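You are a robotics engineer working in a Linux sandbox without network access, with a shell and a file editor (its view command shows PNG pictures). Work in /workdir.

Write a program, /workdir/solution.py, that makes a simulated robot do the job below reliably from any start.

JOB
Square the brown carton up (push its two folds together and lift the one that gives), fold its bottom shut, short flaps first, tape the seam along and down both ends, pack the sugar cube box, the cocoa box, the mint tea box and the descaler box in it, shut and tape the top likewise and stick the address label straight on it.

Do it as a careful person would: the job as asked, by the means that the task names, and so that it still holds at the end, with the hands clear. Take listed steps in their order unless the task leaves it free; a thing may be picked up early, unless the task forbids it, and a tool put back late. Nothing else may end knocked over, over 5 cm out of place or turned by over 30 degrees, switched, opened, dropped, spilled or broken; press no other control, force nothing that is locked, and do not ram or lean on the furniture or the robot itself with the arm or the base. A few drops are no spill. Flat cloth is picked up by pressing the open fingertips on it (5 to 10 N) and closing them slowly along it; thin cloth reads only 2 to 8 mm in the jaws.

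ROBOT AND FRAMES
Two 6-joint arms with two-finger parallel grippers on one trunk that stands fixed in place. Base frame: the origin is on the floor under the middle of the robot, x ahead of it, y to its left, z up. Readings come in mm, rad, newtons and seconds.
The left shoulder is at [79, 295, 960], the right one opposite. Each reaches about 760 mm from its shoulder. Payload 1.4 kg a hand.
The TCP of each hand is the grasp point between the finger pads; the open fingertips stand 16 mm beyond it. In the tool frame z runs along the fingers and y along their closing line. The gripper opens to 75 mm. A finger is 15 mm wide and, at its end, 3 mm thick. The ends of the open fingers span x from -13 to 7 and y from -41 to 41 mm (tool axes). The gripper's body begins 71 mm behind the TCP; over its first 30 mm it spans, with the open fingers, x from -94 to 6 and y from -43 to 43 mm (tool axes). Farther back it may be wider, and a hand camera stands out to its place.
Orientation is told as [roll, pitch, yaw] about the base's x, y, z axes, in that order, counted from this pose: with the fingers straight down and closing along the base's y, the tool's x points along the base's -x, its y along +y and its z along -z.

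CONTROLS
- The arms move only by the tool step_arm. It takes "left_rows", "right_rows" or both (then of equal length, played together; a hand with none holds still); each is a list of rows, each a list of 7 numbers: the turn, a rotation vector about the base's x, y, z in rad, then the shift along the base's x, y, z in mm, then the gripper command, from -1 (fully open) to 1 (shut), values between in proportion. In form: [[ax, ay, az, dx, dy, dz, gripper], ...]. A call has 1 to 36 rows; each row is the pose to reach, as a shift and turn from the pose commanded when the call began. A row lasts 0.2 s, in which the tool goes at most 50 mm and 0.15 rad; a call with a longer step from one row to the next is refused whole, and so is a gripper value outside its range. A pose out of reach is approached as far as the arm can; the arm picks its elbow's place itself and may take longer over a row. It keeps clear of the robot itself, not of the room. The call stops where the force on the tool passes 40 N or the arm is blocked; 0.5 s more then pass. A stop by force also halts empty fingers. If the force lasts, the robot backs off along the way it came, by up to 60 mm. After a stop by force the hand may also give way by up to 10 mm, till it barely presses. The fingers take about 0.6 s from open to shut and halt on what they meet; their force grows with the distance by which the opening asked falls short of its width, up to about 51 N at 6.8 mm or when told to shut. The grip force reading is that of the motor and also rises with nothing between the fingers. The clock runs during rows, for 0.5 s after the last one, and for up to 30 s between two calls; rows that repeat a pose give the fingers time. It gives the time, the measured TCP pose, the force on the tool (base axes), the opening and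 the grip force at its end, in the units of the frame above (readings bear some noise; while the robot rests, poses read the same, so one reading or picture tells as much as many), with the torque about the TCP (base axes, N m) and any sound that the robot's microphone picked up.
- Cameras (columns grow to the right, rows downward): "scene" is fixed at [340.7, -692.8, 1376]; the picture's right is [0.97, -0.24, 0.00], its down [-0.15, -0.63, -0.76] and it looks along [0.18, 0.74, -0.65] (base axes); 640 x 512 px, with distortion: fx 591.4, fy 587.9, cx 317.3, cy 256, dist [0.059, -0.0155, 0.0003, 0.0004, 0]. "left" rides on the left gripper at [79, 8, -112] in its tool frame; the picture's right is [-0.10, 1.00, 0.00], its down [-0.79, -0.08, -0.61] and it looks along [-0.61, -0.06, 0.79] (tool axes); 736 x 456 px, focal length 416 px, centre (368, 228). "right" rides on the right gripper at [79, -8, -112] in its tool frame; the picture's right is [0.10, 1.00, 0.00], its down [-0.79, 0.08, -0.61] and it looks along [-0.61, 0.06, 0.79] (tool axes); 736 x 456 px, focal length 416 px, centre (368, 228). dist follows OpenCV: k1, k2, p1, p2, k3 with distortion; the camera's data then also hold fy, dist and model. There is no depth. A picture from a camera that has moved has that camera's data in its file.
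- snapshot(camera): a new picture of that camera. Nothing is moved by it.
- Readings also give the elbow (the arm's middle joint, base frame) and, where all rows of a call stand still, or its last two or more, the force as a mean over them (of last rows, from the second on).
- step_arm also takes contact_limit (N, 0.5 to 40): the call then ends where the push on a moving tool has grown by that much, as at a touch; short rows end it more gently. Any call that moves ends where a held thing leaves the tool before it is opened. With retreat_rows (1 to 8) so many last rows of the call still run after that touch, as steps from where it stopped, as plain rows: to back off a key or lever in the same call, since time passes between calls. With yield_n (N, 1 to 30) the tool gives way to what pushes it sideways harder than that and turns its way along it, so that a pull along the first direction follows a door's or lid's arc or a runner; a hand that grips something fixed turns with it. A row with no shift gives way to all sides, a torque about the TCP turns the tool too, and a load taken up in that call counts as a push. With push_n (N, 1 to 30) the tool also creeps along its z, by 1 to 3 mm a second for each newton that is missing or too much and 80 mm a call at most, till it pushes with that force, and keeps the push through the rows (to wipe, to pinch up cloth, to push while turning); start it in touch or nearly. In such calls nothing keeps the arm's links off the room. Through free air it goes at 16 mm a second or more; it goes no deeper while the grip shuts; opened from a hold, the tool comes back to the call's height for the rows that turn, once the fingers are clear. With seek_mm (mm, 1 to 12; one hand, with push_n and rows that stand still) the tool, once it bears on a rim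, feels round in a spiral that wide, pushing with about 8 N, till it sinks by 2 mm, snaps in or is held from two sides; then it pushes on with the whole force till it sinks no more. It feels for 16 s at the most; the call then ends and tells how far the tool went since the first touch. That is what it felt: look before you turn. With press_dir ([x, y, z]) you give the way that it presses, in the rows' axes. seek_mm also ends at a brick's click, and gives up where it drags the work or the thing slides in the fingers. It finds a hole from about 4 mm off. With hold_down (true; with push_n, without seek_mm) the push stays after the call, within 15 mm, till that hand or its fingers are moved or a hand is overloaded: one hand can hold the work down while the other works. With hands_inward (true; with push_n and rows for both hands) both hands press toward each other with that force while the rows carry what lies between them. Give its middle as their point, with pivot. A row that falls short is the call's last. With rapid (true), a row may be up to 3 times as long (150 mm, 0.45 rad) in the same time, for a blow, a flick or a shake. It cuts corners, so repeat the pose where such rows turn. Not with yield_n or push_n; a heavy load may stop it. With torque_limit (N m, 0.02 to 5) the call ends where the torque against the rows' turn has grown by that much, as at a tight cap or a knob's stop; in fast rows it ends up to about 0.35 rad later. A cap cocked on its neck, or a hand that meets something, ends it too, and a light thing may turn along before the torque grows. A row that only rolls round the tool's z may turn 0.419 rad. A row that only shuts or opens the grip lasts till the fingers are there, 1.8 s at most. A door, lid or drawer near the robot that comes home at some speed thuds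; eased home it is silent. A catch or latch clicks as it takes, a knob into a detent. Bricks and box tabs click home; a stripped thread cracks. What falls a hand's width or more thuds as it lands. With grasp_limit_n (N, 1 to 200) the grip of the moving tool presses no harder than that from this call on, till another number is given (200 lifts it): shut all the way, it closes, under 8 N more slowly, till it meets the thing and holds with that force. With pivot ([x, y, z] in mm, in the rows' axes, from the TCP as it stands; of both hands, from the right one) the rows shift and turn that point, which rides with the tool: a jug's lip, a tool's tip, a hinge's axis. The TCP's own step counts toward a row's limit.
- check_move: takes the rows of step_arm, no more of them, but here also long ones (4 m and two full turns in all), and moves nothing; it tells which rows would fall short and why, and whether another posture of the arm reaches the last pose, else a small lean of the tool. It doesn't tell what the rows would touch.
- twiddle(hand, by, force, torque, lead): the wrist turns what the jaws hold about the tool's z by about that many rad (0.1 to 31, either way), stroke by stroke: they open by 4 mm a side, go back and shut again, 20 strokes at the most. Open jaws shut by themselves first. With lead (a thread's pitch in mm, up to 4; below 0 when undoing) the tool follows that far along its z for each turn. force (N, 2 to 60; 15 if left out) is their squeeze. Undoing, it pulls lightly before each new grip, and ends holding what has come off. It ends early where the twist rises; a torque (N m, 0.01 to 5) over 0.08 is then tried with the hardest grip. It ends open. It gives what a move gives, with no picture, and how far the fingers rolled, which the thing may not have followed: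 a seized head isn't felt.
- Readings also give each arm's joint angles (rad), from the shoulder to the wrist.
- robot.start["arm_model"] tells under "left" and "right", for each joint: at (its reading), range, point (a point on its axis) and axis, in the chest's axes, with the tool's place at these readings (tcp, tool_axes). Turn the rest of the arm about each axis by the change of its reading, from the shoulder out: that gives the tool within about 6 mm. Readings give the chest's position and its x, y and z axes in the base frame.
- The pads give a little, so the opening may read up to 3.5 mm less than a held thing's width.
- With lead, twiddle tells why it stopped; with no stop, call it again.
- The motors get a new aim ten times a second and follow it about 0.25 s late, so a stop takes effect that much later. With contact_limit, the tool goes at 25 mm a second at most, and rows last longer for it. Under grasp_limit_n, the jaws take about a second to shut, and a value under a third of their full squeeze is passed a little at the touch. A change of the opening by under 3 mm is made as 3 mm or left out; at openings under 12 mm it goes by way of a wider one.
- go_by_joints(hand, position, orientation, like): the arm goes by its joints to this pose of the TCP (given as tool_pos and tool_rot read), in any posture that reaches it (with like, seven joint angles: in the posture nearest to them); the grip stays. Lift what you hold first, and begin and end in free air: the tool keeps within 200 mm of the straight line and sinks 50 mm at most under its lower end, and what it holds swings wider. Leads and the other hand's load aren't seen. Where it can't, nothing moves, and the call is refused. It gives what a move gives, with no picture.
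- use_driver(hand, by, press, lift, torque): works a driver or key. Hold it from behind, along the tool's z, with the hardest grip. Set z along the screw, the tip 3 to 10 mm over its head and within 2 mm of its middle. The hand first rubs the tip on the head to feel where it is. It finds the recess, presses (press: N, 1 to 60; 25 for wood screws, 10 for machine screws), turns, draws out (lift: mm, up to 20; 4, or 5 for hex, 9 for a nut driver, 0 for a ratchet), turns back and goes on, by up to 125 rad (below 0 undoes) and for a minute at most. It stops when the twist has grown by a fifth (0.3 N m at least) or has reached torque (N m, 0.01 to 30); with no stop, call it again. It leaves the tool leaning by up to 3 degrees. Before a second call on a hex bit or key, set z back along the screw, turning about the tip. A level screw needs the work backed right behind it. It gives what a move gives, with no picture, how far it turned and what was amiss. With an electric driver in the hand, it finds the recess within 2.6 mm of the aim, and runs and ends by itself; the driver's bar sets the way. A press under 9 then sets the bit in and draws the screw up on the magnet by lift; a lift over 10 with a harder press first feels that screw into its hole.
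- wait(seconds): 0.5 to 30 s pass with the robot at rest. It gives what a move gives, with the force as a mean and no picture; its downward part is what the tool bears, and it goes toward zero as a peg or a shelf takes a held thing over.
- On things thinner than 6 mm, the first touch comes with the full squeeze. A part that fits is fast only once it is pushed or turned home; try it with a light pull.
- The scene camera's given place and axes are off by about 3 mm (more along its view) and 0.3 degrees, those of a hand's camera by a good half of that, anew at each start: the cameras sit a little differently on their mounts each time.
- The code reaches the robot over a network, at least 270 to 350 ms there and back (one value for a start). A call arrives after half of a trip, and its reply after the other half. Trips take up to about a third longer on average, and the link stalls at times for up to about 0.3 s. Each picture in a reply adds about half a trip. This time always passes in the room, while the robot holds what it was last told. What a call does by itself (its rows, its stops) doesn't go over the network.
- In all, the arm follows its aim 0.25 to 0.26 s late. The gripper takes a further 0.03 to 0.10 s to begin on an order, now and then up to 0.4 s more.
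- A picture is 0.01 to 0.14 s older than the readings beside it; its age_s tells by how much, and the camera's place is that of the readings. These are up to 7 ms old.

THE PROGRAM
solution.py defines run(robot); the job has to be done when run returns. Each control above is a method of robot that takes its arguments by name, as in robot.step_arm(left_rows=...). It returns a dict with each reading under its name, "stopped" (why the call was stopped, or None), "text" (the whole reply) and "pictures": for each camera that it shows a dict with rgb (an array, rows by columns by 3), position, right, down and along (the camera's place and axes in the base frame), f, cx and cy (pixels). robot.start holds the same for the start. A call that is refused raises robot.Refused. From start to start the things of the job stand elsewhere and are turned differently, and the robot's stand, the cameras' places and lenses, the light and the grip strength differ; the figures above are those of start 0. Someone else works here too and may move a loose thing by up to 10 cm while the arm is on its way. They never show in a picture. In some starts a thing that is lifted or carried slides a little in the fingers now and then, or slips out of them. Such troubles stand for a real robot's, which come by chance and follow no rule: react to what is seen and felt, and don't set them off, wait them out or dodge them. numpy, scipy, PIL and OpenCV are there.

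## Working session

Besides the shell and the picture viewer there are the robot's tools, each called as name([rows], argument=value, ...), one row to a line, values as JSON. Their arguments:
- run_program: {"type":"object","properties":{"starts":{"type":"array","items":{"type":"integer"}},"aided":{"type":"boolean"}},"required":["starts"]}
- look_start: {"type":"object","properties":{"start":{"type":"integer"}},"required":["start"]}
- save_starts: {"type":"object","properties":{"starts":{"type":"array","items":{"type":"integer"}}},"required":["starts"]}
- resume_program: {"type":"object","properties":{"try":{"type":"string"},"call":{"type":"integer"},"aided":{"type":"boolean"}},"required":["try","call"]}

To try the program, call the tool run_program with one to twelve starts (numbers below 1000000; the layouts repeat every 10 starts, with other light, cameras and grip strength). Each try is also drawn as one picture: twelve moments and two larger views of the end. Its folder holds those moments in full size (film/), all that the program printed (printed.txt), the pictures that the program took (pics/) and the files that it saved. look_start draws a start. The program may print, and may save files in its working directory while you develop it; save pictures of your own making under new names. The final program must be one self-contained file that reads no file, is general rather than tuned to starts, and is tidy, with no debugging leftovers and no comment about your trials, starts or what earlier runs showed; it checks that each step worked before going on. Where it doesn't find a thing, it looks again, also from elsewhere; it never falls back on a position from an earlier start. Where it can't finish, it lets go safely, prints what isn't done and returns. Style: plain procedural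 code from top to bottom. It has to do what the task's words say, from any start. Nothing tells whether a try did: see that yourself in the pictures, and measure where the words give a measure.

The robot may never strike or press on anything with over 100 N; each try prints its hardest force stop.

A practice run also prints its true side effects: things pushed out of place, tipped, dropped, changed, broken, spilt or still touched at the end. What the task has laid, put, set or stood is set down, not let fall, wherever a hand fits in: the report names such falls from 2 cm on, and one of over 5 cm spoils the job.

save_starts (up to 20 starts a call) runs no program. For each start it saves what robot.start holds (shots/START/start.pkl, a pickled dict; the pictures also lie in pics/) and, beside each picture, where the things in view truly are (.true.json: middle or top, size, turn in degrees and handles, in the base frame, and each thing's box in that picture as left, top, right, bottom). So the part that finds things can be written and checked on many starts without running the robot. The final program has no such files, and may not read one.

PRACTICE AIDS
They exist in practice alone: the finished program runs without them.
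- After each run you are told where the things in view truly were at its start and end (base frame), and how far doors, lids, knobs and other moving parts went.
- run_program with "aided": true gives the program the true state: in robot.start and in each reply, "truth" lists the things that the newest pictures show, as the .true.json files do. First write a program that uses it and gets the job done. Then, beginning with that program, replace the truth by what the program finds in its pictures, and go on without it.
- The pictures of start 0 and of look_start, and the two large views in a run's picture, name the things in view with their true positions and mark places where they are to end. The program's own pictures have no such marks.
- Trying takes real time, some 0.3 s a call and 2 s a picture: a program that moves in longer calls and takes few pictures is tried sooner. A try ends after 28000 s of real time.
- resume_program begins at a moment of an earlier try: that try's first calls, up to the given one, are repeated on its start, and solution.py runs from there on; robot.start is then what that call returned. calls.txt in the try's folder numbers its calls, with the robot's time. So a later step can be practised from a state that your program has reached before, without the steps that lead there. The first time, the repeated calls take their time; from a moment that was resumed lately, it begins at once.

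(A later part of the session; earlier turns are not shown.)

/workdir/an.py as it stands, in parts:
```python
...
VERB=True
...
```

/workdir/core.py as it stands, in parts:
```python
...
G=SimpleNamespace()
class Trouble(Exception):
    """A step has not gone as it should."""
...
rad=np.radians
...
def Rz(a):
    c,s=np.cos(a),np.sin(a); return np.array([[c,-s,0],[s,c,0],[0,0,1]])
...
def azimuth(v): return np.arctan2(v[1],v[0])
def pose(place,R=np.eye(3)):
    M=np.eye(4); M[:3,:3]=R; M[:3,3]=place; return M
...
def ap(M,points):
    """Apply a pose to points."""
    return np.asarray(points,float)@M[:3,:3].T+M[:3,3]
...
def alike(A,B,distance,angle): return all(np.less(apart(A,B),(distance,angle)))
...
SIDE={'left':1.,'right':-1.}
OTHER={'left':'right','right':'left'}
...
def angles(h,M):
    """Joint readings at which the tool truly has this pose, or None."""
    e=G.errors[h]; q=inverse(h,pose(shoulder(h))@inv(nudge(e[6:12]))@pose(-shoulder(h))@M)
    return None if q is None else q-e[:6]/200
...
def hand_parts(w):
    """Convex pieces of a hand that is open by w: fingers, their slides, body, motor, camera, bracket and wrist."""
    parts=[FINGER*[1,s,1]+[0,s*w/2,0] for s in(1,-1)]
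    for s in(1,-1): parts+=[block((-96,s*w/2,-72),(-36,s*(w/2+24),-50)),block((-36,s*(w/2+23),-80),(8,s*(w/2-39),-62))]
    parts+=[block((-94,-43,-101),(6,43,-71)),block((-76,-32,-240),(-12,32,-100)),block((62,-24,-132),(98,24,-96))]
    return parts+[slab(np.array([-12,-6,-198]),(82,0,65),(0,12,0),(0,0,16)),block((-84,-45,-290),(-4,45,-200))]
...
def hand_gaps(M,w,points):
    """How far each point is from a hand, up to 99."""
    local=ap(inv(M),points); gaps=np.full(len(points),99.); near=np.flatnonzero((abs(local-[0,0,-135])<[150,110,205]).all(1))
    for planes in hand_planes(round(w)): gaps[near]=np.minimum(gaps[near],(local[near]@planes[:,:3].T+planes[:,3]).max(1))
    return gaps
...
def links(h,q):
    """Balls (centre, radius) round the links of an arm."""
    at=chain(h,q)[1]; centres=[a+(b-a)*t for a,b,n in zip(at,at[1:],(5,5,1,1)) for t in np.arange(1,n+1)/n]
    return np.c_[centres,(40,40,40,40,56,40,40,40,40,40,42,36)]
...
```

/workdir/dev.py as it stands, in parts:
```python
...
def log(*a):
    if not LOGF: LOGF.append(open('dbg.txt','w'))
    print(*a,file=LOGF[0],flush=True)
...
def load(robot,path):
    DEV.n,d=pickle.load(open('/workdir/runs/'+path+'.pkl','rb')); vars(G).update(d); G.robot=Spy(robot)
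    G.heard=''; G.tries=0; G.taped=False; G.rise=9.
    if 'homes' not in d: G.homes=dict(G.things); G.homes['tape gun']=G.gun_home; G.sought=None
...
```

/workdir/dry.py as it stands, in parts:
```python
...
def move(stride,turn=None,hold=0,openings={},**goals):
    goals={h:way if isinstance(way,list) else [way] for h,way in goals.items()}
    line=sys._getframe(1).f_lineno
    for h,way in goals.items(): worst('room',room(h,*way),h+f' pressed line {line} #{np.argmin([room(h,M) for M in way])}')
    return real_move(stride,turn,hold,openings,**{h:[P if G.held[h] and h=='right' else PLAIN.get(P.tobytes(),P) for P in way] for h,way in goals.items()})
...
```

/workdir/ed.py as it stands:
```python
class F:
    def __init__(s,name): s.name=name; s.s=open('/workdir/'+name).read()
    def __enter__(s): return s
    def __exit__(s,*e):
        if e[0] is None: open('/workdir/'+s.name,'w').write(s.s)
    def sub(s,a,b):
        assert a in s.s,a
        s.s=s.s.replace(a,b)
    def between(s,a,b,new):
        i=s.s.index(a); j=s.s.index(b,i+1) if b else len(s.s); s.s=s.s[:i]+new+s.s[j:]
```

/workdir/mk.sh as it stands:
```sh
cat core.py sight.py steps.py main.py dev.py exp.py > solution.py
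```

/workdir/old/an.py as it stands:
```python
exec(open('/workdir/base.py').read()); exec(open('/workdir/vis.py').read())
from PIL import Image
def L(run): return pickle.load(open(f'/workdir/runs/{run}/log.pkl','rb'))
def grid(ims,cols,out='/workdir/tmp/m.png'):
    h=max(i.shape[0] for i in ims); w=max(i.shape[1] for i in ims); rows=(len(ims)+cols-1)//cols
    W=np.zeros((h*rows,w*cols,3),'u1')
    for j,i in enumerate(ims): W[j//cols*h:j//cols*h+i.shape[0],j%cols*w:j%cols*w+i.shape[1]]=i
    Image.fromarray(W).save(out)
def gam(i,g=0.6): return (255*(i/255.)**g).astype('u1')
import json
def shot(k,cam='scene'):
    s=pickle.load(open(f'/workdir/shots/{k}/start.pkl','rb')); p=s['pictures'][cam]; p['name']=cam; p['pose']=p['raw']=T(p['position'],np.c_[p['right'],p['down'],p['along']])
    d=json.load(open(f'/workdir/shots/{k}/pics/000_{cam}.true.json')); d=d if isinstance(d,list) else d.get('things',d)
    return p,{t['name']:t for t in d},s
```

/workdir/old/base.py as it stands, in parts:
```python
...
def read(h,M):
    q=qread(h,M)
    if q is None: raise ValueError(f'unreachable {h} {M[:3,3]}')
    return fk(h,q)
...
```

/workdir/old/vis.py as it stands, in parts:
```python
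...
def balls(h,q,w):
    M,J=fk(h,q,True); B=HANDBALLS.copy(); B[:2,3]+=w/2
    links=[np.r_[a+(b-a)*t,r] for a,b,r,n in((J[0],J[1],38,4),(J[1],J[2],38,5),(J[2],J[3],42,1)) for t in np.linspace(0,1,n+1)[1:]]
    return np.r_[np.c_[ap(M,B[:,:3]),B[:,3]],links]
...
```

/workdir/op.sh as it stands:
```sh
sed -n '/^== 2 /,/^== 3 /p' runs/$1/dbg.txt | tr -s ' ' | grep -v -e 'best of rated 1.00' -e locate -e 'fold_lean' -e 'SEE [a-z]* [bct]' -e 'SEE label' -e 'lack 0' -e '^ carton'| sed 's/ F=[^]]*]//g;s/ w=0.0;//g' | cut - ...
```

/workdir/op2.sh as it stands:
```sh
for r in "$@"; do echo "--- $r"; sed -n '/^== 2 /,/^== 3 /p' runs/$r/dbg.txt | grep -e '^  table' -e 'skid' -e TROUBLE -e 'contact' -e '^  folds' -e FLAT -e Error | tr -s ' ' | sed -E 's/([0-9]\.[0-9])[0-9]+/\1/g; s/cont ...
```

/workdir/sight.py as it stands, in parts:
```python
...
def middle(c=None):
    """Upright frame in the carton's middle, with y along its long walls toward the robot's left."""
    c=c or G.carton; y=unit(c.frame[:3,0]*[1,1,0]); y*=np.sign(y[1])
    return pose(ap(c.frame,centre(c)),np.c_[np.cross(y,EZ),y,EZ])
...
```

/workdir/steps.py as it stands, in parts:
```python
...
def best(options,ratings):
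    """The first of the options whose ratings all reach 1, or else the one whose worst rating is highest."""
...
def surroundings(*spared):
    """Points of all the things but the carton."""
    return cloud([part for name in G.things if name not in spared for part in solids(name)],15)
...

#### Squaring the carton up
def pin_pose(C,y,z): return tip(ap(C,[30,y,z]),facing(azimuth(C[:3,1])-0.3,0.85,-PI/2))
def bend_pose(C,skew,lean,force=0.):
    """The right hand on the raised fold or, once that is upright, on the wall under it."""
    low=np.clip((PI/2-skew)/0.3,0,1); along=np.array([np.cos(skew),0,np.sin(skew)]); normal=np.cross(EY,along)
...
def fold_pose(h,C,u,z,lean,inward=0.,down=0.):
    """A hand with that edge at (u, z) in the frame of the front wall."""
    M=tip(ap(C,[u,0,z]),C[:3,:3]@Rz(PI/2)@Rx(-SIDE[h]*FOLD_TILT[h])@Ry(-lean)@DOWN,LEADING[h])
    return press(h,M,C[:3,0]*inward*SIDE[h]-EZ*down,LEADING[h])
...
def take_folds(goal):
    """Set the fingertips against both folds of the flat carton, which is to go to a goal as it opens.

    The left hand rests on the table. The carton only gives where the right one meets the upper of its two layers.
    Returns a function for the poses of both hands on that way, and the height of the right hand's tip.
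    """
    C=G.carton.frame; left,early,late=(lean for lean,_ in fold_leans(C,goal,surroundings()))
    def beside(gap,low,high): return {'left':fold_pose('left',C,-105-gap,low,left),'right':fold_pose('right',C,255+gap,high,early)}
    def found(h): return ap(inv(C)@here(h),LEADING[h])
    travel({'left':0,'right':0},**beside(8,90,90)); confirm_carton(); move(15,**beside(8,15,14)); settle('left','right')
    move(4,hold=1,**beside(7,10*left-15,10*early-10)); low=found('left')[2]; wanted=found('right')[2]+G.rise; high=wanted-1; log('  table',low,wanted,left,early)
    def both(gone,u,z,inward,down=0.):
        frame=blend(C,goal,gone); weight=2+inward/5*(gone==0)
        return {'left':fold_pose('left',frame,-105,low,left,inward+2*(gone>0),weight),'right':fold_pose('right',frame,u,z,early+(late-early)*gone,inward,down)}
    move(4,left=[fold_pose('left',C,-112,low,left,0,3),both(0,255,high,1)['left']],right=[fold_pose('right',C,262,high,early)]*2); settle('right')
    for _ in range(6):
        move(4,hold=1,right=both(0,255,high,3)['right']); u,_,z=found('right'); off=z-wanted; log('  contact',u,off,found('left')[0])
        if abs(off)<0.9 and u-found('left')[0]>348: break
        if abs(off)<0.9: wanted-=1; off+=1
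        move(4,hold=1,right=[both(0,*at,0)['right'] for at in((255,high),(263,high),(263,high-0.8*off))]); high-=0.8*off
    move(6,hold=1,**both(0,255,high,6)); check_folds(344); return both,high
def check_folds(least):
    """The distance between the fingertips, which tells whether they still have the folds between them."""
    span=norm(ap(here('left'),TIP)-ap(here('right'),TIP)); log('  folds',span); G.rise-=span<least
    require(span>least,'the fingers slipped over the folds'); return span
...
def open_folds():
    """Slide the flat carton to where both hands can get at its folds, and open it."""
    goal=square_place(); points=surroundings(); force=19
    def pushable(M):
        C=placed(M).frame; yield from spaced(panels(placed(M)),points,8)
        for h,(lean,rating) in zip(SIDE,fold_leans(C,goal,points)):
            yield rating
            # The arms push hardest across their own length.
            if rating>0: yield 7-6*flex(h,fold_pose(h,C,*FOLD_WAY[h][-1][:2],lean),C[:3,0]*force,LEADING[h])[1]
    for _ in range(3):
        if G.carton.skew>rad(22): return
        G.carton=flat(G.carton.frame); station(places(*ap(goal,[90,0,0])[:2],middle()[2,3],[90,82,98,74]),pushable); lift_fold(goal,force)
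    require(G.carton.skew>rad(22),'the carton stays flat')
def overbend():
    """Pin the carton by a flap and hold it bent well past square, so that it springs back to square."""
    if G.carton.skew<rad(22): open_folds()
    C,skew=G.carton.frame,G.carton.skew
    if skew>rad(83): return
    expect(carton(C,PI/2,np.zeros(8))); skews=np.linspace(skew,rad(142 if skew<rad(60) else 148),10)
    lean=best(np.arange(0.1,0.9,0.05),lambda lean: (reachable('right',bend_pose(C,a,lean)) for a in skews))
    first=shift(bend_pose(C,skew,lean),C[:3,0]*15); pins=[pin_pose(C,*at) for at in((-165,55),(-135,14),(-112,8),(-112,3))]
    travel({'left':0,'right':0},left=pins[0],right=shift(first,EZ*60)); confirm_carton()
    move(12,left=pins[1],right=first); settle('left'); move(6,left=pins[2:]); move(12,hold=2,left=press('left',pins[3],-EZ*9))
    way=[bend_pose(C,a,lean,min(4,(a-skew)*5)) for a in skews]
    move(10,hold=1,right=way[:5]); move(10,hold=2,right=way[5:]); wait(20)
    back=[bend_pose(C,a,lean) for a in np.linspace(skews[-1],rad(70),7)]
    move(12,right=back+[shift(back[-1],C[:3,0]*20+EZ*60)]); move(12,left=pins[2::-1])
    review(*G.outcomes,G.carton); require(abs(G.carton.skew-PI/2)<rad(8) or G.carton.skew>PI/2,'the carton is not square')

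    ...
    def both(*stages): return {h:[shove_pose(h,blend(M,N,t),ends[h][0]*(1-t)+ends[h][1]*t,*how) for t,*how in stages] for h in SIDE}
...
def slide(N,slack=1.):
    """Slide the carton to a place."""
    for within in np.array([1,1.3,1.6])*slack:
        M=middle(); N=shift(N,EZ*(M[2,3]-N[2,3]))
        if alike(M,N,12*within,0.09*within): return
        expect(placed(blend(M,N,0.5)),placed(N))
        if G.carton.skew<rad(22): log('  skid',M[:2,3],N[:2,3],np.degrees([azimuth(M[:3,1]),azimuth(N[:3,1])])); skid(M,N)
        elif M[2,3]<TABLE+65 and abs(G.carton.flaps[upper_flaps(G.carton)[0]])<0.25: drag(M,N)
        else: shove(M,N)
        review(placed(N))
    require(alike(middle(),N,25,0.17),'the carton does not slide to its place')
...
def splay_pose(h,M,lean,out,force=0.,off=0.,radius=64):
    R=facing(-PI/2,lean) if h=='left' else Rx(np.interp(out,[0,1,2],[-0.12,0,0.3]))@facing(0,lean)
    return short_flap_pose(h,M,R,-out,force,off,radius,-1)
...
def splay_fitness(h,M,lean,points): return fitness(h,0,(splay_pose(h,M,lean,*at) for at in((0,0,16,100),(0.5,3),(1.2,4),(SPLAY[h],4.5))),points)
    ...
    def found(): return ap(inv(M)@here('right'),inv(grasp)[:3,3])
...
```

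resume_program(try="126_start58", call=64, aided=true)

```text
start 58: the program ran to its end; ended at 348 s after 74 calls; force stops 0; side effects: none; picture: runs/130_start58/film.png
truly, at the start (base frame, mm): brown carton middle [417.0, -5.0, 752.0], turned -76.0 degrees; sugar cube box middle [326.0, 263.0, 768.0], turned -11.0 degrees; brown carton inside top [374.0, -16.0, 828.0], turned -76.0 degrees; cocoa box middle [288.0, 351.0, 770.0], turned 13.0 degrees; mint tea box middle [460.0, 238.0, 770.0], turned 13.0 degrees; descaler box middle [415.0, 369.0, 765.0], turned -14.0 degrees; address label middle [554.0, 250.0, 825.0], turned -87.0 degrees; brown carton left bottom flap middle [327.0, 3.0, 758.0], turned to 0.0 degrees (shut 90.0, open 0.0); brown carton front bottom flap middle [331.0, -27.0, 752.0], turned to 0.0 degrees (shut 90.0, open 0.0); brown carton left wall middle [410.0, 24.0, 758.0], turned to 2.0 degrees (shut 90.0, open 0.0); brown carton back bottom flap middle [368.0, -172.0, 761.0], turned to 0.0 degrees (shut 90.0, open 0.0); brown carton left top flap middle [492.0, 45.0, 758.0], turned to 0.0 degrees (shut 90.0, open 0.0); brown carton right bottom flap middle [379.0, -200.0, 754.0], turned to -0.0 degrees (shut 90.0, open 0.0); brown carton back wall middle [454.0, -150.0, 761.0], turned to 178.0 degrees (shut 90.0, open 0.0); brown carton front top flap middle [503.0, 17.0, 752.0], turned to 0.0 degrees (shut 90.0, open 0.0); label feeder middle [580.0, 251.0, 787.0], turned -87.0 degrees
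truly, at the end (base frame, mm): brown carton middle [495.0, -30.0, 752.0], turned -81.0 degrees; sugar cube box middle [326.0, 263.0, 768.0], turned -11.0 degrees; brown carton inside top [451.0, -37.0, 828.0], turned -81.0 degrees; cocoa box middle [288.0, 351.0, 770.0], turned 13.0 degrees; mint tea box middle [460.0, 238.0, 770.0], turned 13.0 degrees; descaler box middle [415.0, 369.0, 765.0], turned -14.0 degrees; address label middle [554.0, 250.0, 825.0], turned -87.0 degrees; teal t-shirt middle [388.0, 592.0, 799.0], its own corners (two of the hem, then the upper outer ends) [[395.0, 500.0, 758.0], [370.0, 603.0, 757.0], [512.0, 512.0, 767.0], [328.0, 525.0, 756.0]], the middle of its top edge [419.0, 701.0, 759.0], 12% lying open; kit crate middle [410.0, 601.0, 792.0], turned 0.0 degrees; red tape gun middle [433.0, -356.0, 779.0], turned -2.0 degrees; brown carton back bottom flap middle [427.0, -174.0, 827.0], turned to 0.0 degrees (shut 90.0, open 0.0); brown carton right bottom flap middle [437.0, -213.0, 787.0], turned to 0.0 degrees (shut 90.0, open 0.0)
truly, parts that move: brown carton left bottom flap turns from 90 (shut) to 0 (open) degrees: 0 at the start, 0 to 0.2 on the way, 0.2 at the end; brown carton front bottom flap turns from 90 (shut) to 0 (open) degrees: 0 at the start, 0 to 0.1 on the way, 0.1 at the end; brown carton left wall turns from 90 (shut) to 0 (open) degrees: 2 at the start, 2 to 85.2 on the way, 28.2 at the end; brown carton back bottom flap turns from 90 (shut) to 0 (open) degrees: 0 at the start, 0 to 0 on the way, 0 at the end; brown carton left top flap turns from 90 (shut) to 0 (open) degrees: 0 at the start, 0 to 0 on the way, 0 at the end; brown carton right bottom flap turns from 90 (shut) to 0 (open) degrees: -0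 at the start, -0 to -0 on the way, 0 at the end; brown carton back wall turns from 90 (shut) to 0 (open) degrees: 178 at the start, 94.8 to 178 on the way, 151.8 at the end; brown carton front top flap turns from 90 (shut) to 0 (open) degrees: 0 at the start, 0 to 0.1 on the way, 0.1 at the end
Could not open the carton: the fingers slipped over the folds.
```

resume_program(try="126_start55", call=62, aided=true)

```text
start 55: the program ran to its end; ended at 304 s after 72 calls; force stops 0; side effects: none; picture: runs/131_start55/film.png
truly, at the start (base frame, mm): brown carton middle [508.0, -119.0, 752.0], turned -74.0 degrees; sugar cube box middle [424.0, 153.0, 768.0], turned 20.0 degrees; brown carton inside top [465.0, -131.0, 828.0], turned -74.0 degrees; cocoa box middle [412.0, 259.0, 770.0], turned -13.0 degrees; mint tea box middle [537.0, 156.0, 770.0], turned -15.0 degrees; descaler box middle [534.0, 264.0, 765.0], turned -2.0 degrees; address label middle [668.0, 182.0, 825.0], turned -69.0 degrees; brown carton left bottom flap middle [418.0, -113.0, 758.0], turned to 0.0 degrees (shut 90.0, open 0.0); brown carton front bottom flap middle [423.0, -143.0, 752.0], turned to 0.0 degrees (shut 90.0, open 0.0); brown carton left wall middle [500.0, -90.0, 758.0], turned to 2.0 degrees (shut 90.0, open 0.0); brown carton back bottom flap middle [464.0, -287.0, 761.0], turned to 0.0 degrees (shut 90.0, open 0.0); brown carton right bottom flap middle [477.0, -315.0, 754.0], turned to -0.0 degrees (shut 90.0, open 0.0); brown carton back wall middle [550.0, -263.0, 761.0], turned to 178.0 degrees (shut 90.0, open 0.0); brown carton left top flap middle [582.0, -66.0, 758.0], turned to 0.0 degrees (shut 90.0, open 0.0); brown carton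 front top flap middle [594.0, -94.0, 752.0], turned to 0.0 degrees (shut 90.0, open 0.0); brown carton right wall middle [558.0, -292.0, 754.0], turned to 2.0 degrees (shut 90.0, open 0.0)
truly, at the end (base frame, mm): brown carton middle [490.0, -83.0, 752.0], turned -89.0 degrees; sugar cube box middle [424.0, 153.0, 768.0], turned 20.0 degrees; brown carton inside top [446.0, -84.0, 828.0], turned -89.0 degrees; cocoa box middle [412.0, 259.0, 770.0], turned -13.0 degrees; mint tea box middle [537.0, 156.0, 770.0], turned -15.0 degrees; descaler box middle [534.0, 264.0, 765.0], turned -2.0 degrees; address label middle [668.0, 182.0, 825.0], turned -69.0 degrees; teal t-shirt middle [488.0, 492.0, 799.0], its own corners (two of the hem, then the upper outer ends) [[495.0, 400.0, 758.0], [470.0, 503.0, 757.0], [611.0, 412.0, 767.0], [428.0, 425.0, 756.0]], the middle of its top edge [519.0, 601.0, 759.0], 12% lying open; kit crate middle [510.0, 501.0, 792.0], turned 0.0 degrees; brown carton back bottom flap middle [404.0, -213.0, 833.0], turned to 0.0 degrees (shut 90.0, open 0.0); brown carton right bottom flap middle [409.0, -255.0, 791.0], turned to 0.0 degrees (shut 90.0, open 0.0); red tape gun middle [503.0, -462.0, 779.0], turned 3.0 degrees; brown carton right wall middle [494.0, -253.0, 791.0], turned to 31.1 degrees (shut 90.0, open 0.0); brown carton back wall middle [493.0, -211.0, 833.0], turned to 148.9 degrees (shut 90.0, open 0.0)
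truly, parts that move: brown carton left bottom flap turns from 90 (shut) to 0 (open) degrees: 0 at the start, 0 to 0 on the way, 0 at the end; brown carton front bottom flap turns from 90 (shut) to 0 (open) degrees: 0 at the start, 0 to 0.1 on the way, 0.1 at the end; brown carton left wall turns from 90 (shut) to 0 (open) degrees: 2 at the start, 2 to 86.9 on the way, 31.1 at the end; brown carton back bottom flap turns from 90 (shut) to 0 (open) degrees: 0 at the start, 0 to 0 on the way, 0 at the end; brown carton right bottom flap turns from 90 (shut) to 0 (open) degrees: -0 at the start, -0 to -0 on the way, 0 at the end; brown carton back wall turns from 90 (shut) to 0 (open) degrees: 178 at the start, 93.1 to 178 on the way, 148.9 at the end; brown carton left top flap turns from 90 (shut) to 0 (open) degrees: 0 at the start, 0 to 0 on the way, 0 at the end; brown carton front top flap turns from 90 (shut) to 0 (open) degrees: 0 at the start, 0 to 0.1 on the way, 0 at the end
```

```bash
cd /workdir && sh op2.sh 129_start59 130_start58 131_start55; sh op.sh 130_start58 | grep -v -e route | sed -n '14,48p'
```

```text
--- 129_start59
 table -2.2 11.4 0.0 0.3| c 252.4 -0.7 -104.9| f 360.9| f 354.2| f 350.3| f 351.2|
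--- 130_start58
 skid [441.9 -77.7] [537.5 -79.1] [104.4 98. ]| table 5.4 14.7 0.6 0.2| c 255.9 -1.0 -105.2| c 257.1 -1.1 -105.0| c 238.9 2.8 -104.5| c 238.3 0.9 -103.7| c 238.5 3.1 -103.4| c 257.1 -2.8 -103.4| f 311.6|TROUBLE the fingers slipped over the f [('open_folds', 853), ('lift_fold', 830), ('take_folds', 811), ('check_| skid [529.7 -95.6] [537.5 -79.1] [104.7 98. ]| table 7.3 14.2 0.7 0.2| c 256.7 0.0 -104.7| f 364.8| f 355.7| f 350.9| f 354.4|
--- 131_start55
 skid [ 533. -189.9] [ 495. -170.] [106. 90.]| table -5.1 14.7 0.0 0.7| c 243.2 -3.5 -110.2| c 242.9 1.8 -110.1| c 242.5 1.2 -109.9| c 242.4 -0.9 -109.9| c 242.4 1.4 -110.2| c 242.7 -0.3 -110.0| f 355.2| f 346.7| f 344.6| f 352.8| FLAT| table -3.6 16.1 0.0 0.6| c 249.7 -3.2 -102.1| c 249.8 -0.4 -102.2| f 355.8| f 346.7| f 343.2| f 347.7|
 SEE carton [527. -80. 755.] 102 sk 2 [0 0 0 0 0 0 0 0]
#76 t=176 L [471.7 108.6 849.4] e=[-3.8 -1.6 0.8] 
#77 t=180 R [ 558.4 -272.8 848.2] e=[-2.3 0.4 -4.6] 
 SEE carton [529. -80. 755.] 101 sk 2 [0 0 0 0 0 0 0 0] err [ 8.7 -1. -0.6] -0.8 true sk 2 [0 0 0 0 0 0 0 0] tilt 0
#79 t=183 L [473.4 109.5 773. ] e=[-2.1 -0.7 -0.5] R [ 553.1 -272. 773.2] e=[-7.5 1.2 -3.6] 
#80 t=184 L [474.6 110.1 772.8] e=[-0.9 -0.1 -0.7] R [ 560.7 -273.4 773.7] e=[ 0.3 -0.2 -3. ] 
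#81 t=185 R [ 561.5 -272.4 774.2] e=[ 1.1 0.8 -2.5] 
#82 t=187 R [ 557.7 -273.2 770.9] e=[-2.6 -0.1 -5.8] 
#83 t=189 L [479.6 105.7 763.6] e=[ 4. -3.7 14.4] R [ 558.3 -272.3 768.5] e=[-1.8 -0.1 13.2] 
 table 5.40538822972019 14.749157897839186 0.6000000000000001 0.25
#84 t=192 L [478.1 102.8 764.4] e=[10.9 0.4 10. ] R [ 558.7 -272.2 772.7] e=[-1.5 -0. -3.8] 
#85 t=193 R [ 559.3 -272.3 776.4] e=[-0.9 -0.2 -0.1] 
#86 t=196 R [ 557.1 -266.7 776.5] e=[ 4.9 -20. -2. ] 
 contact 255.98270810589534 -1.0161386926806024 -105.26582687335699
#87 t=198 R [ 560.9 -274.5 779.6] e=[ 0.5 -1.5 2.2] 
#88 t=201 R [ 560.5 -267.2 776.2] e=[ 8.5 -20.5 -3. ] 
 contact 257.1521515762404 -1.1772076937890326 -105.00159257542579
#89 t=204 R [ 562.6 -274.4 783.6] e=[ 2.4 -1.4 5.3] 
#90 t=206 R [ 554.7 -250.4 780. ] e=[ 2.2 -3.2 -0.1] 
 contact 238.9909745850142 2.804505843345801 -104.55432796035285
#91 t=209 R [ 564.5 -273.4 781. ] e=[ 4.4 -0.4 5. ] 
#92 t=211 R [ 555. -249.7 778.1] e=[ 2.6 -2.4 0.3] 
 contact 238.33479267967445 0.9143882758136463 -103.79285040958652
#93 t=214 R [ 562. -274.2 780. ] e=[ 1.7 -1.2 4.8] 
#94 t=216 R [ 556.3 -249.6 780.3] e=[ 4. -2.4 3.3] 
 contact 238.55799475915933 3.1774536799833335 -103.40904122987259
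#95 t=219 R [ 562.9 -274.5 777.2] e=[ 2.7 -1.4 4.5] 
#96 t=222 R [ 561.2 -267. 774.6] e=[ 9.2 -20.4 -0.1] 
 contact 257.1859759914297 -2.81983866150755 -103.40904122987259
#97 t=224 R [ 562.4 -275.4 779.6] e=[ 2.2 -2.5 4.6] 
#98 t=227 L [470.6 84.2 767.3] e=[1.7 6.7 0.6] R [ 544.5 -232.1 780.7] e=[-1.5 -2.3 1.4] 
 folds 311.60881685724075
TROUBLE the fingers slipped over the folds [('open_folds', 853), ('lift_fold', 830), ('take_folds', 811), ('check_folds', 815)]
#99 t=228 L [471.1 87.4 767.3] e=[ 0.4 3.1 -0. ] R [ 544.4 -233.7 779.8] e=[-0. -1.6 -0.9] 
#100 t=230 L [442.9 101.7 795.9] e=[-0.6 0.9 -3.4] 
```

```bash
cd /workdir && python3 - <<'EOF'
from ed import F
with F('steps.py') as f:
    f.sub("high=wanted-1; log","high=wanted; log")
    f.between("    move(4,left=[fold_pose('left',C,-112,low,left,0,3),both","    move(6,hold=1,**both(0,255,high,6)); check_folds(344)",'''    def right(*stages): move(4,hold=1,right=[both(0,*stage)['right'] for stage in stages])
    move(4,left=[fold_pose('left',C,-112,low,left,0,3),both(0,255,high,1)['left']])
    for _ in range(8):
        # Coming from below each time, the joints' friction acts alike.
        right((263,high-8,0),(263,high,0)); right((255,high,3)); u,_,z=found('right'); log('  contact',u,z-wanted,found('left')[0])
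        if u-found('left')[0]<346: wanted=min(wanted,z-2)
        if abs(z-wanted)<1.2: break
        right((255,high,0),(263,high,0)); high+=wanted-z
    else: raise Trouble('the right hand does not find its fold')
''')
with F('main.py') as f: f.sub("G.rise=9.","G.rise=8.5")
with F('dev.py') as f: f.sub("G.rise=9.","G.rise=8.5")
EOF
sh mk.sh
```

```text
(no output)
```

resume_program(try="126_start58", call=64, aided=true)

```text
start 58: the program ran to its end; ended at 235 s after 39 calls; force stops 0; side effects: none; picture: runs/132_start58/film.png
truly, at the start (base frame, mm): brown carton middle [417.0, -5.0, 752.0], turned -76.0 degrees; sugar cube box middle [326.0, 263.0, 768.0], turned -11.0 degrees; brown carton inside top [374.0, -16.0, 828.0], turned -76.0 degrees; cocoa box middle [288.0, 351.0, 770.0], turned 13.0 degrees; mint tea box middle [460.0, 238.0, 770.0], turned 13.0 degrees; descaler box middle [415.0, 369.0, 765.0], turned -14.0 degrees; address label middle [554.0, 250.0, 825.0], turned -87.0 degrees; brown carton left bottom flap middle [327.0, 3.0, 758.0], turned to 0.0 degrees (shut 90.0, open 0.0); brown carton front bottom flap middle [331.0, -27.0, 752.0], turned to 0.0 degrees (shut 90.0, open 0.0); brown carton left wall middle [410.0, 24.0, 758.0], turned to 2.0 degrees (shut 90.0, open 0.0); brown carton back bottom flap middle [368.0, -172.0, 761.0], turned to 0.0 degrees (shut 90.0, open 0.0); brown carton left top flap middle [492.0, 45.0, 758.0], turned to 0.0 degrees (shut 90.0, open 0.0); brown carton right bottom flap middle [379.0, -200.0, 754.0], turned to -0.0 degrees (shut 90.0, open 0.0); brown carton back wall middle [454.0, -150.0, 761.0], turned to 178.0 degrees (shut 90.0, open 0.0); brown carton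 front top flap middle [503.0, 17.0, 752.0], turned to 0.0 degrees (shut 90.0, open 0.0); label feeder middle [580.0, 251.0, 787.0], turned -87.0 degrees
truly, at the end (base frame, mm): sugar cube box middle [326.0, 263.0, 768.0], turned -11.0 degrees; brown carton inside top [451.0, -35.0, 828.0], turned -81.0 degrees; cocoa box middle [288.0, 351.0, 770.0], turned 13.0 degrees; mint tea box middle [460.0, 238.0, 770.0], turned 13.0 degrees; descaler box middle [415.0, 369.0, 765.0], turned -14.0 degrees; address label middle [554.0, 250.0, 825.0], turned -87.0 degrees; teal t-shirt middle [388.0, 592.0, 799.0], its own corners (two of the hem, then the upper outer ends) [[395.0, 500.0, 758.0], [370.0, 603.0, 757.0], [512.0, 512.0, 767.0], [328.0, 525.0, 756.0]], the middle of its top edge [419.0, 701.0, 759.0], 12% lying open; kit crate middle [410.0, 601.0, 792.0], turned 0.0 degrees; red tape gun middle [433.0, -355.0, 779.0], turned -1.0 degrees; brown carton back bottom flap middle [427.0, -177.0, 818.0], turned to 0.0 degrees (shut 90.0, open 0.0); brown carton right bottom flap middle [437.0, -213.0, 783.0], turned to 0.0 degrees (shut 90.0, open 0.0)
truly, parts that move: brown carton left bottom flap turns from 90 (shut) to 0 (open) degrees: 0 at the start, 0 to 0 on the way, 0 at the end; brown carton front bottom flap turns from 90 (shut) to 0 (open) degrees: 0 at the start, 0 to 0.1 on the way, 0.1 at the end; brown carton left wall turns from 90 (shut) to 0 (open) degrees: 2 at the start, 2 to 79.1 on the way, 24.7 at the end; brown carton back bottom flap turns from 90 (shut) to 0 (open) degrees: 0 at the start, 0 to 0 on the way, 0 at the end; brown carton left top flap turns from 90 (shut) to 0 (open) degrees: 0 at the start, 0 to 0 on the way, 0 at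 the end; brown carton right bottom flap turns from 90 (shut) to 0 (open) degrees: -0 at the start, -0 to -0 on the way, 0 at the end; brown carton back wall turns from 90 (shut) to 0 (open) degrees: 178 at the start, 100.9 to 178 on the way, 155.3 at the end; brown carton front top flap turns from 90 (shut) to 0 (open) degrees: 0 at the start, 0 to 0.1 on the way, 0.1 at the end
```

resume_program(try="126_start55", call=62, aided=true)

```text
start 55: the program ran to its end; ended at 233 s after 43 calls; force stops 0; side effects: none; picture: runs/133_start55/film.png
truly, at the start (base frame, mm): brown carton middle [508.0, -119.0, 752.0], turned -74.0 degrees; sugar cube box middle [424.0, 153.0, 768.0], turned 20.0 degrees; brown carton inside top [465.0, -131.0, 828.0], turned -74.0 degrees; cocoa box middle [412.0, 259.0, 770.0], turned -13.0 degrees; mint tea box middle [537.0, 156.0, 770.0], turned -15.0 degrees; descaler box middle [534.0, 264.0, 765.0], turned -2.0 degrees; address label middle [668.0, 182.0, 825.0], turned -69.0 degrees; brown carton left bottom flap middle [418.0, -113.0, 758.0], turned to 0.0 degrees (shut 90.0, open 0.0); brown carton front bottom flap middle [423.0, -143.0, 752.0], turned to 0.0 degrees (shut 90.0, open 0.0); brown carton left wall middle [500.0, -90.0, 758.0], turned to 2.0 degrees (shut 90.0, open 0.0); brown carton back bottom flap middle [464.0, -287.0, 761.0], turned to 0.0 degrees (shut 90.0, open 0.0); brown carton right bottom flap middle [477.0, -315.0, 754.0], turned to -0.0 degrees (shut 90.0, open 0.0); brown carton back wall middle [550.0, -263.0, 761.0], turned to 178.0 degrees (shut 90.0, open 0.0); brown carton left top flap middle [582.0, -66.0, 758.0], turned to 0.0 degrees (shut 90.0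, open 0.0); brown carton front top flap middle [594.0, -94.0, 752.0], turned to 0.0 degrees (shut 90.0, open 0.0); brown carton right wall middle [558.0, -292.0, 754.0], turned to 2.0 degrees (shut 90.0, open 0.0)
truly, at the end (base frame, mm): sugar cube box middle [424.0, 153.0, 768.0], turned 20.0 degrees; brown carton inside top [448.0, -93.0, 828.0], turned -89.0 degrees; cocoa box middle [412.0, 259.0, 770.0], turned -13.0 degrees; mint tea box middle [537.0, 156.0, 770.0], turned -15.0 degrees; descaler box middle [534.0, 264.0, 765.0], turned -2.0 degrees; address label middle [668.0, 182.0, 825.0], turned -69.0 degrees; teal t-shirt middle [488.0, 492.0, 799.0], its own corners (two of the hem, then the upper outer ends) [[495.0, 400.0, 758.0], [470.0, 503.0, 757.0], [611.0, 412.0, 767.0], [428.0, 425.0, 756.0]], the middle of its top edge [519.0, 601.0, 759.0], 12% lying open; kit crate middle [510.0, 501.0, 792.0], turned 0.0 degrees; brown carton back bottom flap middle [406.0, -225.0, 829.0], turned to 0.0 degrees (shut 90.0, open 0.0); brown carton right bottom flap middle [411.0, -265.0, 789.0], turned to 0.0 degrees (shut 90.0, open 0.0); red tape gun middle [503.0, -462.0, 779.0], turned 3.0 degrees; brown carton back wall middle [495.0, -223.0, 829.0], turned to 150.7 degrees (shut 90.0, open 0.0); brown carton right wall middle [496.0, -264.0, 789.0], turned to 29.3 degrees (shut 90.0, open 0.0)
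truly, parts that move: brown carton left bottom flap turns from 90 (shut) to 0 (open) degrees: 0 at the start, 0 to 0 on the way, 0 at the end; brown carton front bottom flap turns from 90 (shut) to 0 (open) degrees: 0 at the start, 0 to 0.1 on the way, 0.1 at the end; brown carton left wall turns from 90 (shut) to 0 (open) degrees: 2 at the start, 2 to 91.7 on the way, 29.3 at the end; brown carton back bottom flap turns from 90 (shut) to 0 (open) degrees: 0 at the start, 0 to 0 on the way, 0 at the end; brown carton right bottom flap turns from 90 (shut) to 0 (open) degrees: -0 at the start, -0 to -0 on the way, 0 at the end; brown carton back wall turns from 90 (shut) to 0 (open) degrees: 178 at the start, 88.3 to 178 on the way, 150.7 at the end; brown carton left top flap turns from 90 (shut) to 0 (open) degrees: 0 at the start, 0 to 1.5 on the way, 1.4 at the end; brown carton front top flap turns from 90 (shut) to 0 (open) degrees: 0 at the start, 0 to 0 on the way, 0 at the end
```

resume_program(try="126_start57", call=62, aided=true)

```text
start 57: the program ran to its end; ended at 305 s after 70 calls; force stops 0; side effects: none; picture: runs/134_start57/film.png
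truly, at the start (base frame, mm): sugar cube box middle [405.0, 127.0, 768.0], turned 2.0 degrees; brown carton inside top [484.0, -27.0, 828.0], turned -98.0 degrees; cocoa box middle [400.0, 220.0, 770.0], turned -14.0 degrees; mint tea box middle [521.0, 132.0, 770.0], turned -21.0 degrees; descaler box middle [527.0, 240.0, 765.0], turned 16.0 degrees; address label middle [688.0, 152.0, 825.0], turned -100.0 degrees; brown carton back bottom flap middle [419.0, -169.0, 761.0], turned to 0.0 degrees (shut 90.0, open 0.0); brown carton right bottom flap middle [418.0, -199.0, 754.0], turned to -0.0 degrees (shut 90.0, open 0.0); brown carton front bottom flap middle [440.0, -20.0, 752.0], turned to 0.0 degrees (shut 90.0, open 0.0); brown carton left bottom flap middle [448.0, 9.0, 758.0], turned to 0.0 degrees (shut 90.0, open 0.0); brown carton back wall middle [506.0, -181.0, 761.0], turned to 178.0 degrees (shut 90.0, open 0.0); brown carton right wall middle [502.0, -211.0, 754.0], turned to 2.0 degrees (shut 90.0, open 0.0); brown carton left wall middle [532.0, -3.0, 758.0], turned to 2.0 degrees (shut 90.0, open 0.0); brown carton back top flap middle [594.0, -194.0, 761.0], turned to 0.0 degrees (shut 90.0, open 0.0); teal t-shirt middle [488.0, 492.0, 799.0], its own corners (two of the hem, then the upper outer ends) [[495.0, 400.0, 758.0], [470.0, 503.0, 757.0], [611.0, 412.0, 767.0], [428.0, 425.0, 756.0]], the middle of its top edge [519.0, 601.0, 759.0], 12% lying open; brown carton right top flap middle [586.0, -223.0, 754.0], turned to -0.0 degrees (shut 90.0, open 0.0)
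truly, at the end (base frame, mm): brown carton middle [487.0, -103.0, 752.0], turned -95.0 degrees; sugar cube box middle [405.0, 127.0, 768.0], turned 2.0 degrees; brown carton inside top [443.0, -99.0, 828.0], turned -95.0 degrees; cocoa box middle [400.0, 220.0, 770.0], turned -14.0 degrees; mint tea box middle [521.0, 132.0, 770.0], turned -21.0 degrees; descaler box middle [527.0, 240.0, 765.0], turned 16.0 degrees; address label middle [688.0, 152.0, 825.0], turned -100.0 degrees; teal t-shirt middle [488.0, 492.0, 799.0], its own corners (two of the hem, then the upper outer ends) [[495.0, 400.0, 758.0], [470.0, 503.0, 757.0], [611.0, 412.0, 767.0], [428.0, 425.0, 756.0]], the middle of its top edge [519.0, 601.0, 759.0], 12% lying open; kit crate middle [510.0, 501.0, 792.0], turned 0.0 degrees
truly, parts that move: brown carton back bottom flap turns from 90 (shut) to 0 (open) degrees: 0 at the start, 0 to 0 on the way, 0 at the end; brown carton right bottom flap turns from 90 (shut) to 0 (open) degrees: -0 at the start, -0 to -0 on the way, -0 at the end; brown carton front bottom flap turns from 90 (shut) to 0 (open) degrees: 0 at the start, 0 to 0.2 on the way, 0.2 at the end; brown carton left bottom flap turns from 90 (shut) to 0 (open) degrees: 0 at the start, 0 to 0 on the way, 0 at the end; brown carton back wall turns from 90 (shut) to 0 (open) degrees: 178 at the start, 97.5 to 178 on the way, 151.9 at the end; brown carton right wall turns from 90 (shut) to 0 (open) degrees: 2 at the start, 2 to 2 on the way, 2 at the end; brown carton left wall turns from 90 (shut) to 0 (open) degrees: 2 at the start, 2 to 82.5 on the way, 28.1 at the end; brown carton back top flap turns from 90 (shut) to 0 (open) degrees: 0 at the start, 0 to 0 on the way, 0 at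 the end
```

```bash
cd /workdir && sh op2.sh 132_start58 133_start55 134_start57
```

```text
--- 132_start58
 skid [441.9 -77.7] [537.5 -79.1] [104.4 98. ]| table 4.8 15.0 0.6 0.3| c 256.6 -4.5 -105.3| c 256.1 -0.5 -104.5| f 364.1| f 355.1| f 350.5| f 354.3|
--- 133_start55
 skid [ 533. -189.9] [ 495. -170.] [106. 90.]| table -4.4 14.3 0.0 0.7| c 247.9 -4.9 -104.0| c 249.1 1.4 -104.2| c 248.5 -0.0 -103.9| f 356.0| f 346.6| f 343.9| f 348.7|
--- 134_start57
 skid [ 514.2 -106.4] [ 482.5 -169.1] [82. 90.]| table -2.8 14.5 0.1 0.6| c 248.2 -3.1 -103.0| c 247.8 1.2 -103.0| c 248.2 -1.0 -103.0| f 354.5| f 344.0| f 345.0| f 354.4| FLAT| table -2.7 15.5 0.1 0.6| c 249.2 -1.6 -102.4| c 248.8 -0.4 -102.6| f 354.0| f 345.0| f 341.2| f 345.5|
```

```bash
cd /workdir && sed -i 's/rad(22): return$/OPENED: return/; s/require(G.carton.skew>rad(22),/require(G.carton.skew>OPENED,/; s/if G.carton.skew<rad(22): open_folds/if G.carton.skew<OPENED: open_folds/; s/if G.carton.skew<rad(22): log/if G.carton.skew<OPENED: log/' steps.py && python3 - <<'EOF'
from ed import F
with F('steps.py') as f:
    f.sub("#### Squaring the carton up\n","#### Squaring the carton up\n# From this skew on, a hand can get under the raised fold.\nOPENED=rad(13)\n")
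with F('main.py') as f: f.sub("G.rise=8.5","G.rise=8.8")
with F('dev.py') as f: f.sub("G.rise=8.5","G.rise=8.8")
EOF
grep -n 'OPENED\|rad(22)' steps.py | cut -c1-120; sed -n '/^== 12 /,$p' runs/126_start53/dbg.txt | grep -v -e 'best of rated 1.00' -e locate -e '^  carton' -e 'SEE [a-z]* [bct]' -e 'SEE label' | tr -s ' ' | sed 's/ F=[^]]*]//g' | cut -c1-420 | head -40; grep -h -o "would meet[^;.']*" runs/1[012]*/dbg.txt | sort | uniq -c
```

```text
54:OPENED=rad(13)
158:        if G.carton.skew>OPENED: return
160:    require(G.carton.skew>OPENED,'the carton stays flat')
163:    if G.carton.skew<OPENED: open_folds()
220:        if G.carton.skew<OPENED: log('  skid',M[:2,3],N[:2,3],np.degrees([azimuth(M[:3,1]),azimuth(N[:3,1])])); skid
== 12 splay the short top flaps 108s 12:01:31
 route left 1 5 lack 0 
#428 t=1158 L [317.7 -39.7 962.2] e=[-0.7 0.2 -3.3] w=0.0; 
 route right 1 3 lack 0 
#429 t=1164 R [ 431.9 -169. 964.5] e=[-0.1 -2.2 -0.9] w=0.0; ['right hand out of reach, approached as far as the arm can: row 23 (row 23: the arm would meet the other arm; short by 4.0 mm and 0.0 rad)']
TROUBLE a move was cut short (out of reach) [('splay', 986), ('travel', 302)]
#430 t=1165 R [ 432.2 -169.7 964.5] e=[ 0.3 -0.6 -0. ] w=0.0; 
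#431 t=1166 L [319. -41.3 958.1] e=[ 1.4 -1.7 -3.3] w=0.0; R [ 432.5 -170.4 964.5] e=[ 0.3 -0.7 0. ] w=0.0; 
#432 t=1168 L [ 312.4 -32.6 1001.1] e=[ 2.5 -1. -3.9] w=0.0; 
#433 t=1169 R [ 419.8 -174. 1005.7] e=[-0.7 -0.2 -2.1] w=0.0; 
#434 t=1175 L [ 242.6 530.4 1008.9] e=[2.1 3.4 0.1] w=0.0; 
#435 t=1179 R [ 122. -567.1 1004.1] e=[ 1.1 -0.3 -1.8] w=0.0; 
 SEE carton [ 378. -102. 804.] 134 sk 88 [90 90 90 90 1 0 2 0]
 route left 1 4 lack 0 
#438 t=1190 L [318.5 -40.7 963.8] e=[ 0.1 -0.9 -1.6] w=0.0; 
 route right 1 3 lack 0 
#439 t=1195 R [ 432.5 -170.3 967.7] e=[ 0.7 -3.9 2.3] w=0.0; ['right hand out of reach, approached as far as the arm can: row 20 (row 20: the arm would meet the other arm; short by 5.0 mm and 0.017 rad)']
TROUBLE a move was cut short (out of reach) [('splay', 986), ('travel', 302)]
#440 t=1196 R [ 432. -170.6 967.5] e=[-0.5 -0.2 -0.1] w=0.0; 
#441 t=1197 L [318.5 -41.6 962.6] e=[-0.1 -0.6 -1.5] w=0.0; R [ 432.3 -170.5 967.8] e=[0.2 0.1 0.3] w=0.0; 
#442 t=1199 L [ 312.7 -33.8 1002.6] e=[ 1.8 -0.7 -5.2] w=0.0; 
#443 t=1201 R [ 419.9 -173.8 1009.2] e=[-0.5 0.6 -1.6] w=0.0; 
#444 t=1206 L [ 241. 530.4 1009.3] e=[0.4 3.3 0.5] w=0.0; 
#445 t=1211 R [ 119.8 -563.6 1004.5] e=[-1.1 3.1 -1.4] w=0.0; 
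 SEE carton [ 379. -102. 804.] 134 sk 88 [90 90 90 90 1 0 2 0]
 route left 1 3 lack 0 
#448 t=1221 L [318.7 -41.2 964.7] e=[ 0.2 -1.4 -0.8] w=0.0; 
 route right 1 3 lack 0 
#449 t=1226 R [ 429.7 -171.9 967. ] e=[-2. -5.5 1.6] w=0.0; ['right hand out of reach, approached as far as the arm can: row 19 (row 19: the arm would meet the other arm; short by 6.0 mm and 0.017 rad)']
TROUBLE a move was cut short (out of reach) [('splay', 986), ('travel', 302)]
#450 t=1227 R [ 430.4 -172.8 967.3] e=[ 0.7 -0.9 0.3] w=0.0; 
#451 t=1228 L [319.4 -42.3 963.9] e=[ 0.8 -0.7 -1. ] w=0.0; R [ 430.8 -173.9 967.3] e=[ 0.4 -1.1 0. ] w=0.0; 
#452 t=1230 L [ 312.3 -33.5 1003.8] e=[ 1.3 0.2 -4.8] w=0.0; 
#453 t=1232 R [ 418.9 -176.6 1008.1] e=[-0. 0. -2.6] w=0.0; 
#454 t=1237 L [ 241.5 529.6 1008.5] e=[ 1. 2.6 -0.3] w=0.0; 
#455 t=1242 R [ 120.1 -566. 1005.1] e=[-0.9 0.8 -0.8] w=0.0; 
 SEE carton [ 378. -101. 804.] 134 sk 88 [90 90 90 90 1 0 2 0]
 route left 1 8 lack 0 
#458 t=1253 L [318.6 -41.7 964.5] e=[ 0.2 -2.2 -0.9] w=0.0; 
 route right 1 3 lack 0 
      9 would meet the other arm
      2 would meet the robot
```

```bash
cd /workdir && cat > t2.py <<'EOF'
exec(open('an.py').read()); VERB=False
import glob
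@lru_cache(None)
def hand_points(w):
    V=[]
    for part in hand_parts(w):
        H=ConvexHull(part); V+=[part[s].mean(0) for s in H.simplices]+[(part[s[i]]+part[s[i-1]])/2 for s in H.simplices for i in range(3)]+list(part[H.vertices])
    return np.unique(np.round(V),axis=0)
def arms_gap(P,w=0,detail=False):
    q={h:angles(h,P[h]) for h in SIDE}; a,b=(links(h,q[h]) for h in SIDE); gaps=[(cdist(a[:,:3],b[:,:3])-a[:,3:]-b[:,3]).min()]
    for h in SIDE:
        o=OTHER[h]; balls=links(o,q[o]); gaps+=[(hand_gaps(P[h],w,balls[:,:3])-balls[:,3]).min(),hand_gaps(P[h],w,ap(P[o],hand_points(w))).min()]
    return np.array(gaps)
print(len(hand_points(0)))
for f in sorted(glob.glob('runs/126_start5*/st_11.pkl')+glob.glob('runs/110_start4*/st_11.pkl')):
    DEV.n,d=pickle.load(open(f,'rb')); vars(G).update(d); points=surroundings(); G.tries=0
    try: DEV.n,d=pickle.load(open(f.replace('st_11','st_12'),'rb')); M=middle(d['carton'])
    except Exception: M=pose([378,-102,803.7],Rz(rad(134-90)))
    lean={h:best(np.arange(0.25,0.9,0.05),lambda lean: splay_fitness(h,M,lean,points)) for h in SIDE}
    out=[arms_gap({h:splay_pose(h,M,lean[h],*at) for h in SIDE}) for at in((0,0,16,100),(0,0,14),(0.5,3))]
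    print(f[5:17],M[:2,3].round(),round(np.degrees(azimuth(M[:3,1]))),np.array(list(lean.values()))*100,*[o.round() for o in out])
EOF
python3 t2.py; grep -l "would meet the other" runs/1[012]*/dbg.txt; grep -h -B3 -A1 "would meet the other" runs/110_start43/dbg.txt | cut -c1-200 | head -20
```

```text
428
110_start40/ [419. -37.] 134 [25. 30.] [30. 43. 34. 12. 37.] [33. 43. 38. 16. 41.] [142.  43.  99.  43.  99.]
110_start42/ [419. -33.] 118 [25. 25.] [36. 43. 35. 21. 37.] [39. 43. 38. 24. 41.] [151.  43.  99.  43.  99.]
110_start43/ [411. -37.] 156 [25. 45.] [16. 43. 33. 13. 37.] [20. 43. 37. 17. 41.] [103.  43.  99.  43.  99.]
110_start46/ [423. -39.] 141 [25. 40.] [30. 43. 34. 14. 37.] [33. 43. 38. 18. 41.] [133.  43.  99.  43.  99.]
110_start47/ [404. -59.] 148 [25. 30.] [20. 43. 34. 13. 37.] [23. 43. 38. 17. 41.] [109.  43.  99.  43.  99.]
110_start48/ [423. -36.] 118 [25. 25.] [29. 43. 35. 20. 37.] [31. 43. 38. 23. 41.] [144.  43.  99.  43.  99.]
110_start49/ [411. -35.] 148 [25. 50.] [45. 43. 33. 16. 37.] [47. 43. 37. 19. 41.] [136.  43.  99.  43.  99.]
126_start50/ [419. -30.] 134 [25. 25.] [27. 43. 35. 15. 37.] [30. 43. 38. 19. 41.] [141.  43.  99.  43.  99.]
126_start52/ [421. -35.] 118 [25. 25.] [36. 43. 35. 25. 37.] [39. 43. 38. 28. 41.] [152.  43.  99.  43.  99.]
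126_start53/ [ 378. -102.] 134 [25. 25.] [ 9. 43. 35. 16. 37.] [13. 43. 38. 20. 41.] [122.  43.  99.  43.  99.]
126_start54/ [399. -58.] 155 [25. 45.] [31. 43. 33. 20. 37.] [34. 43. 37. 24. 41.] [104.  43.  99.  43.  99.]
126_start55/ [418. -41.] 149 [25. 45.] [35. 43. 33. 17. 37.] [37. 43. 37. 20. 41.] [122.  43.  99.  43.  99.]
126_start56/ [418. -40.] 142 [25. 35.] [30. 43. 34. 16. 37.] [33. 43. 38. 20. 41.] [129.  43.  99.  43.  99.]
126_start58/ [423. -39.] 118 [25. 25.] [24. 43. 35. 19. 37.] [27. 43. 38. 23. 41.] [139.  43.  99.  43.  99.]
126_start59/ [418. -43.] 148 [25. 55.] [46. 43. 33. 12. 37.] [48. 43. 37. 16. 41.] [135.  43.  99.  43.  99.]
runs/110_start43/dbg.txt
runs/123_start47/dbg.txt
runs/125_start47/dbg.txt
runs/126_start53/dbg.txt
#342 t=963 R [485.9 -83.  966. ] e=[-1.  -2.6  2.7] F=[-3.1 -0.8 -0.7] w=0.0; 
  carton ['scene'] [-0.1  0. ] [-0.   0.  -0.6 -1.2  0.4 -0.3] seen 0.88 agree 0.93 doubt 0.3 cover 47539
  SEE carton [414. -37. 804.] 156 sk 88 [90 90 90 90 -1 -1 -3  1] err [-0.4 -1.8  1.4] 0.4 true sk 87 [90 98 90 94  0  0  1  0] tilt 0
#344 t=965 L [333.7  -0.5 965.3] e=[-1.1  2.5 -0.2] F=[-2.2  3.4 -1.6] w=0.0; R [485.9 -81.3 962.3] e=[-1.1 -0.8 -1. ] F=[-2.4 -2.3 -0.1] w=0.0; ['left hand out of reach, approached as far as the arm 
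TROUBLE a move was cut short (out of reach) [('splay', 973), ('settle', 214)]
```

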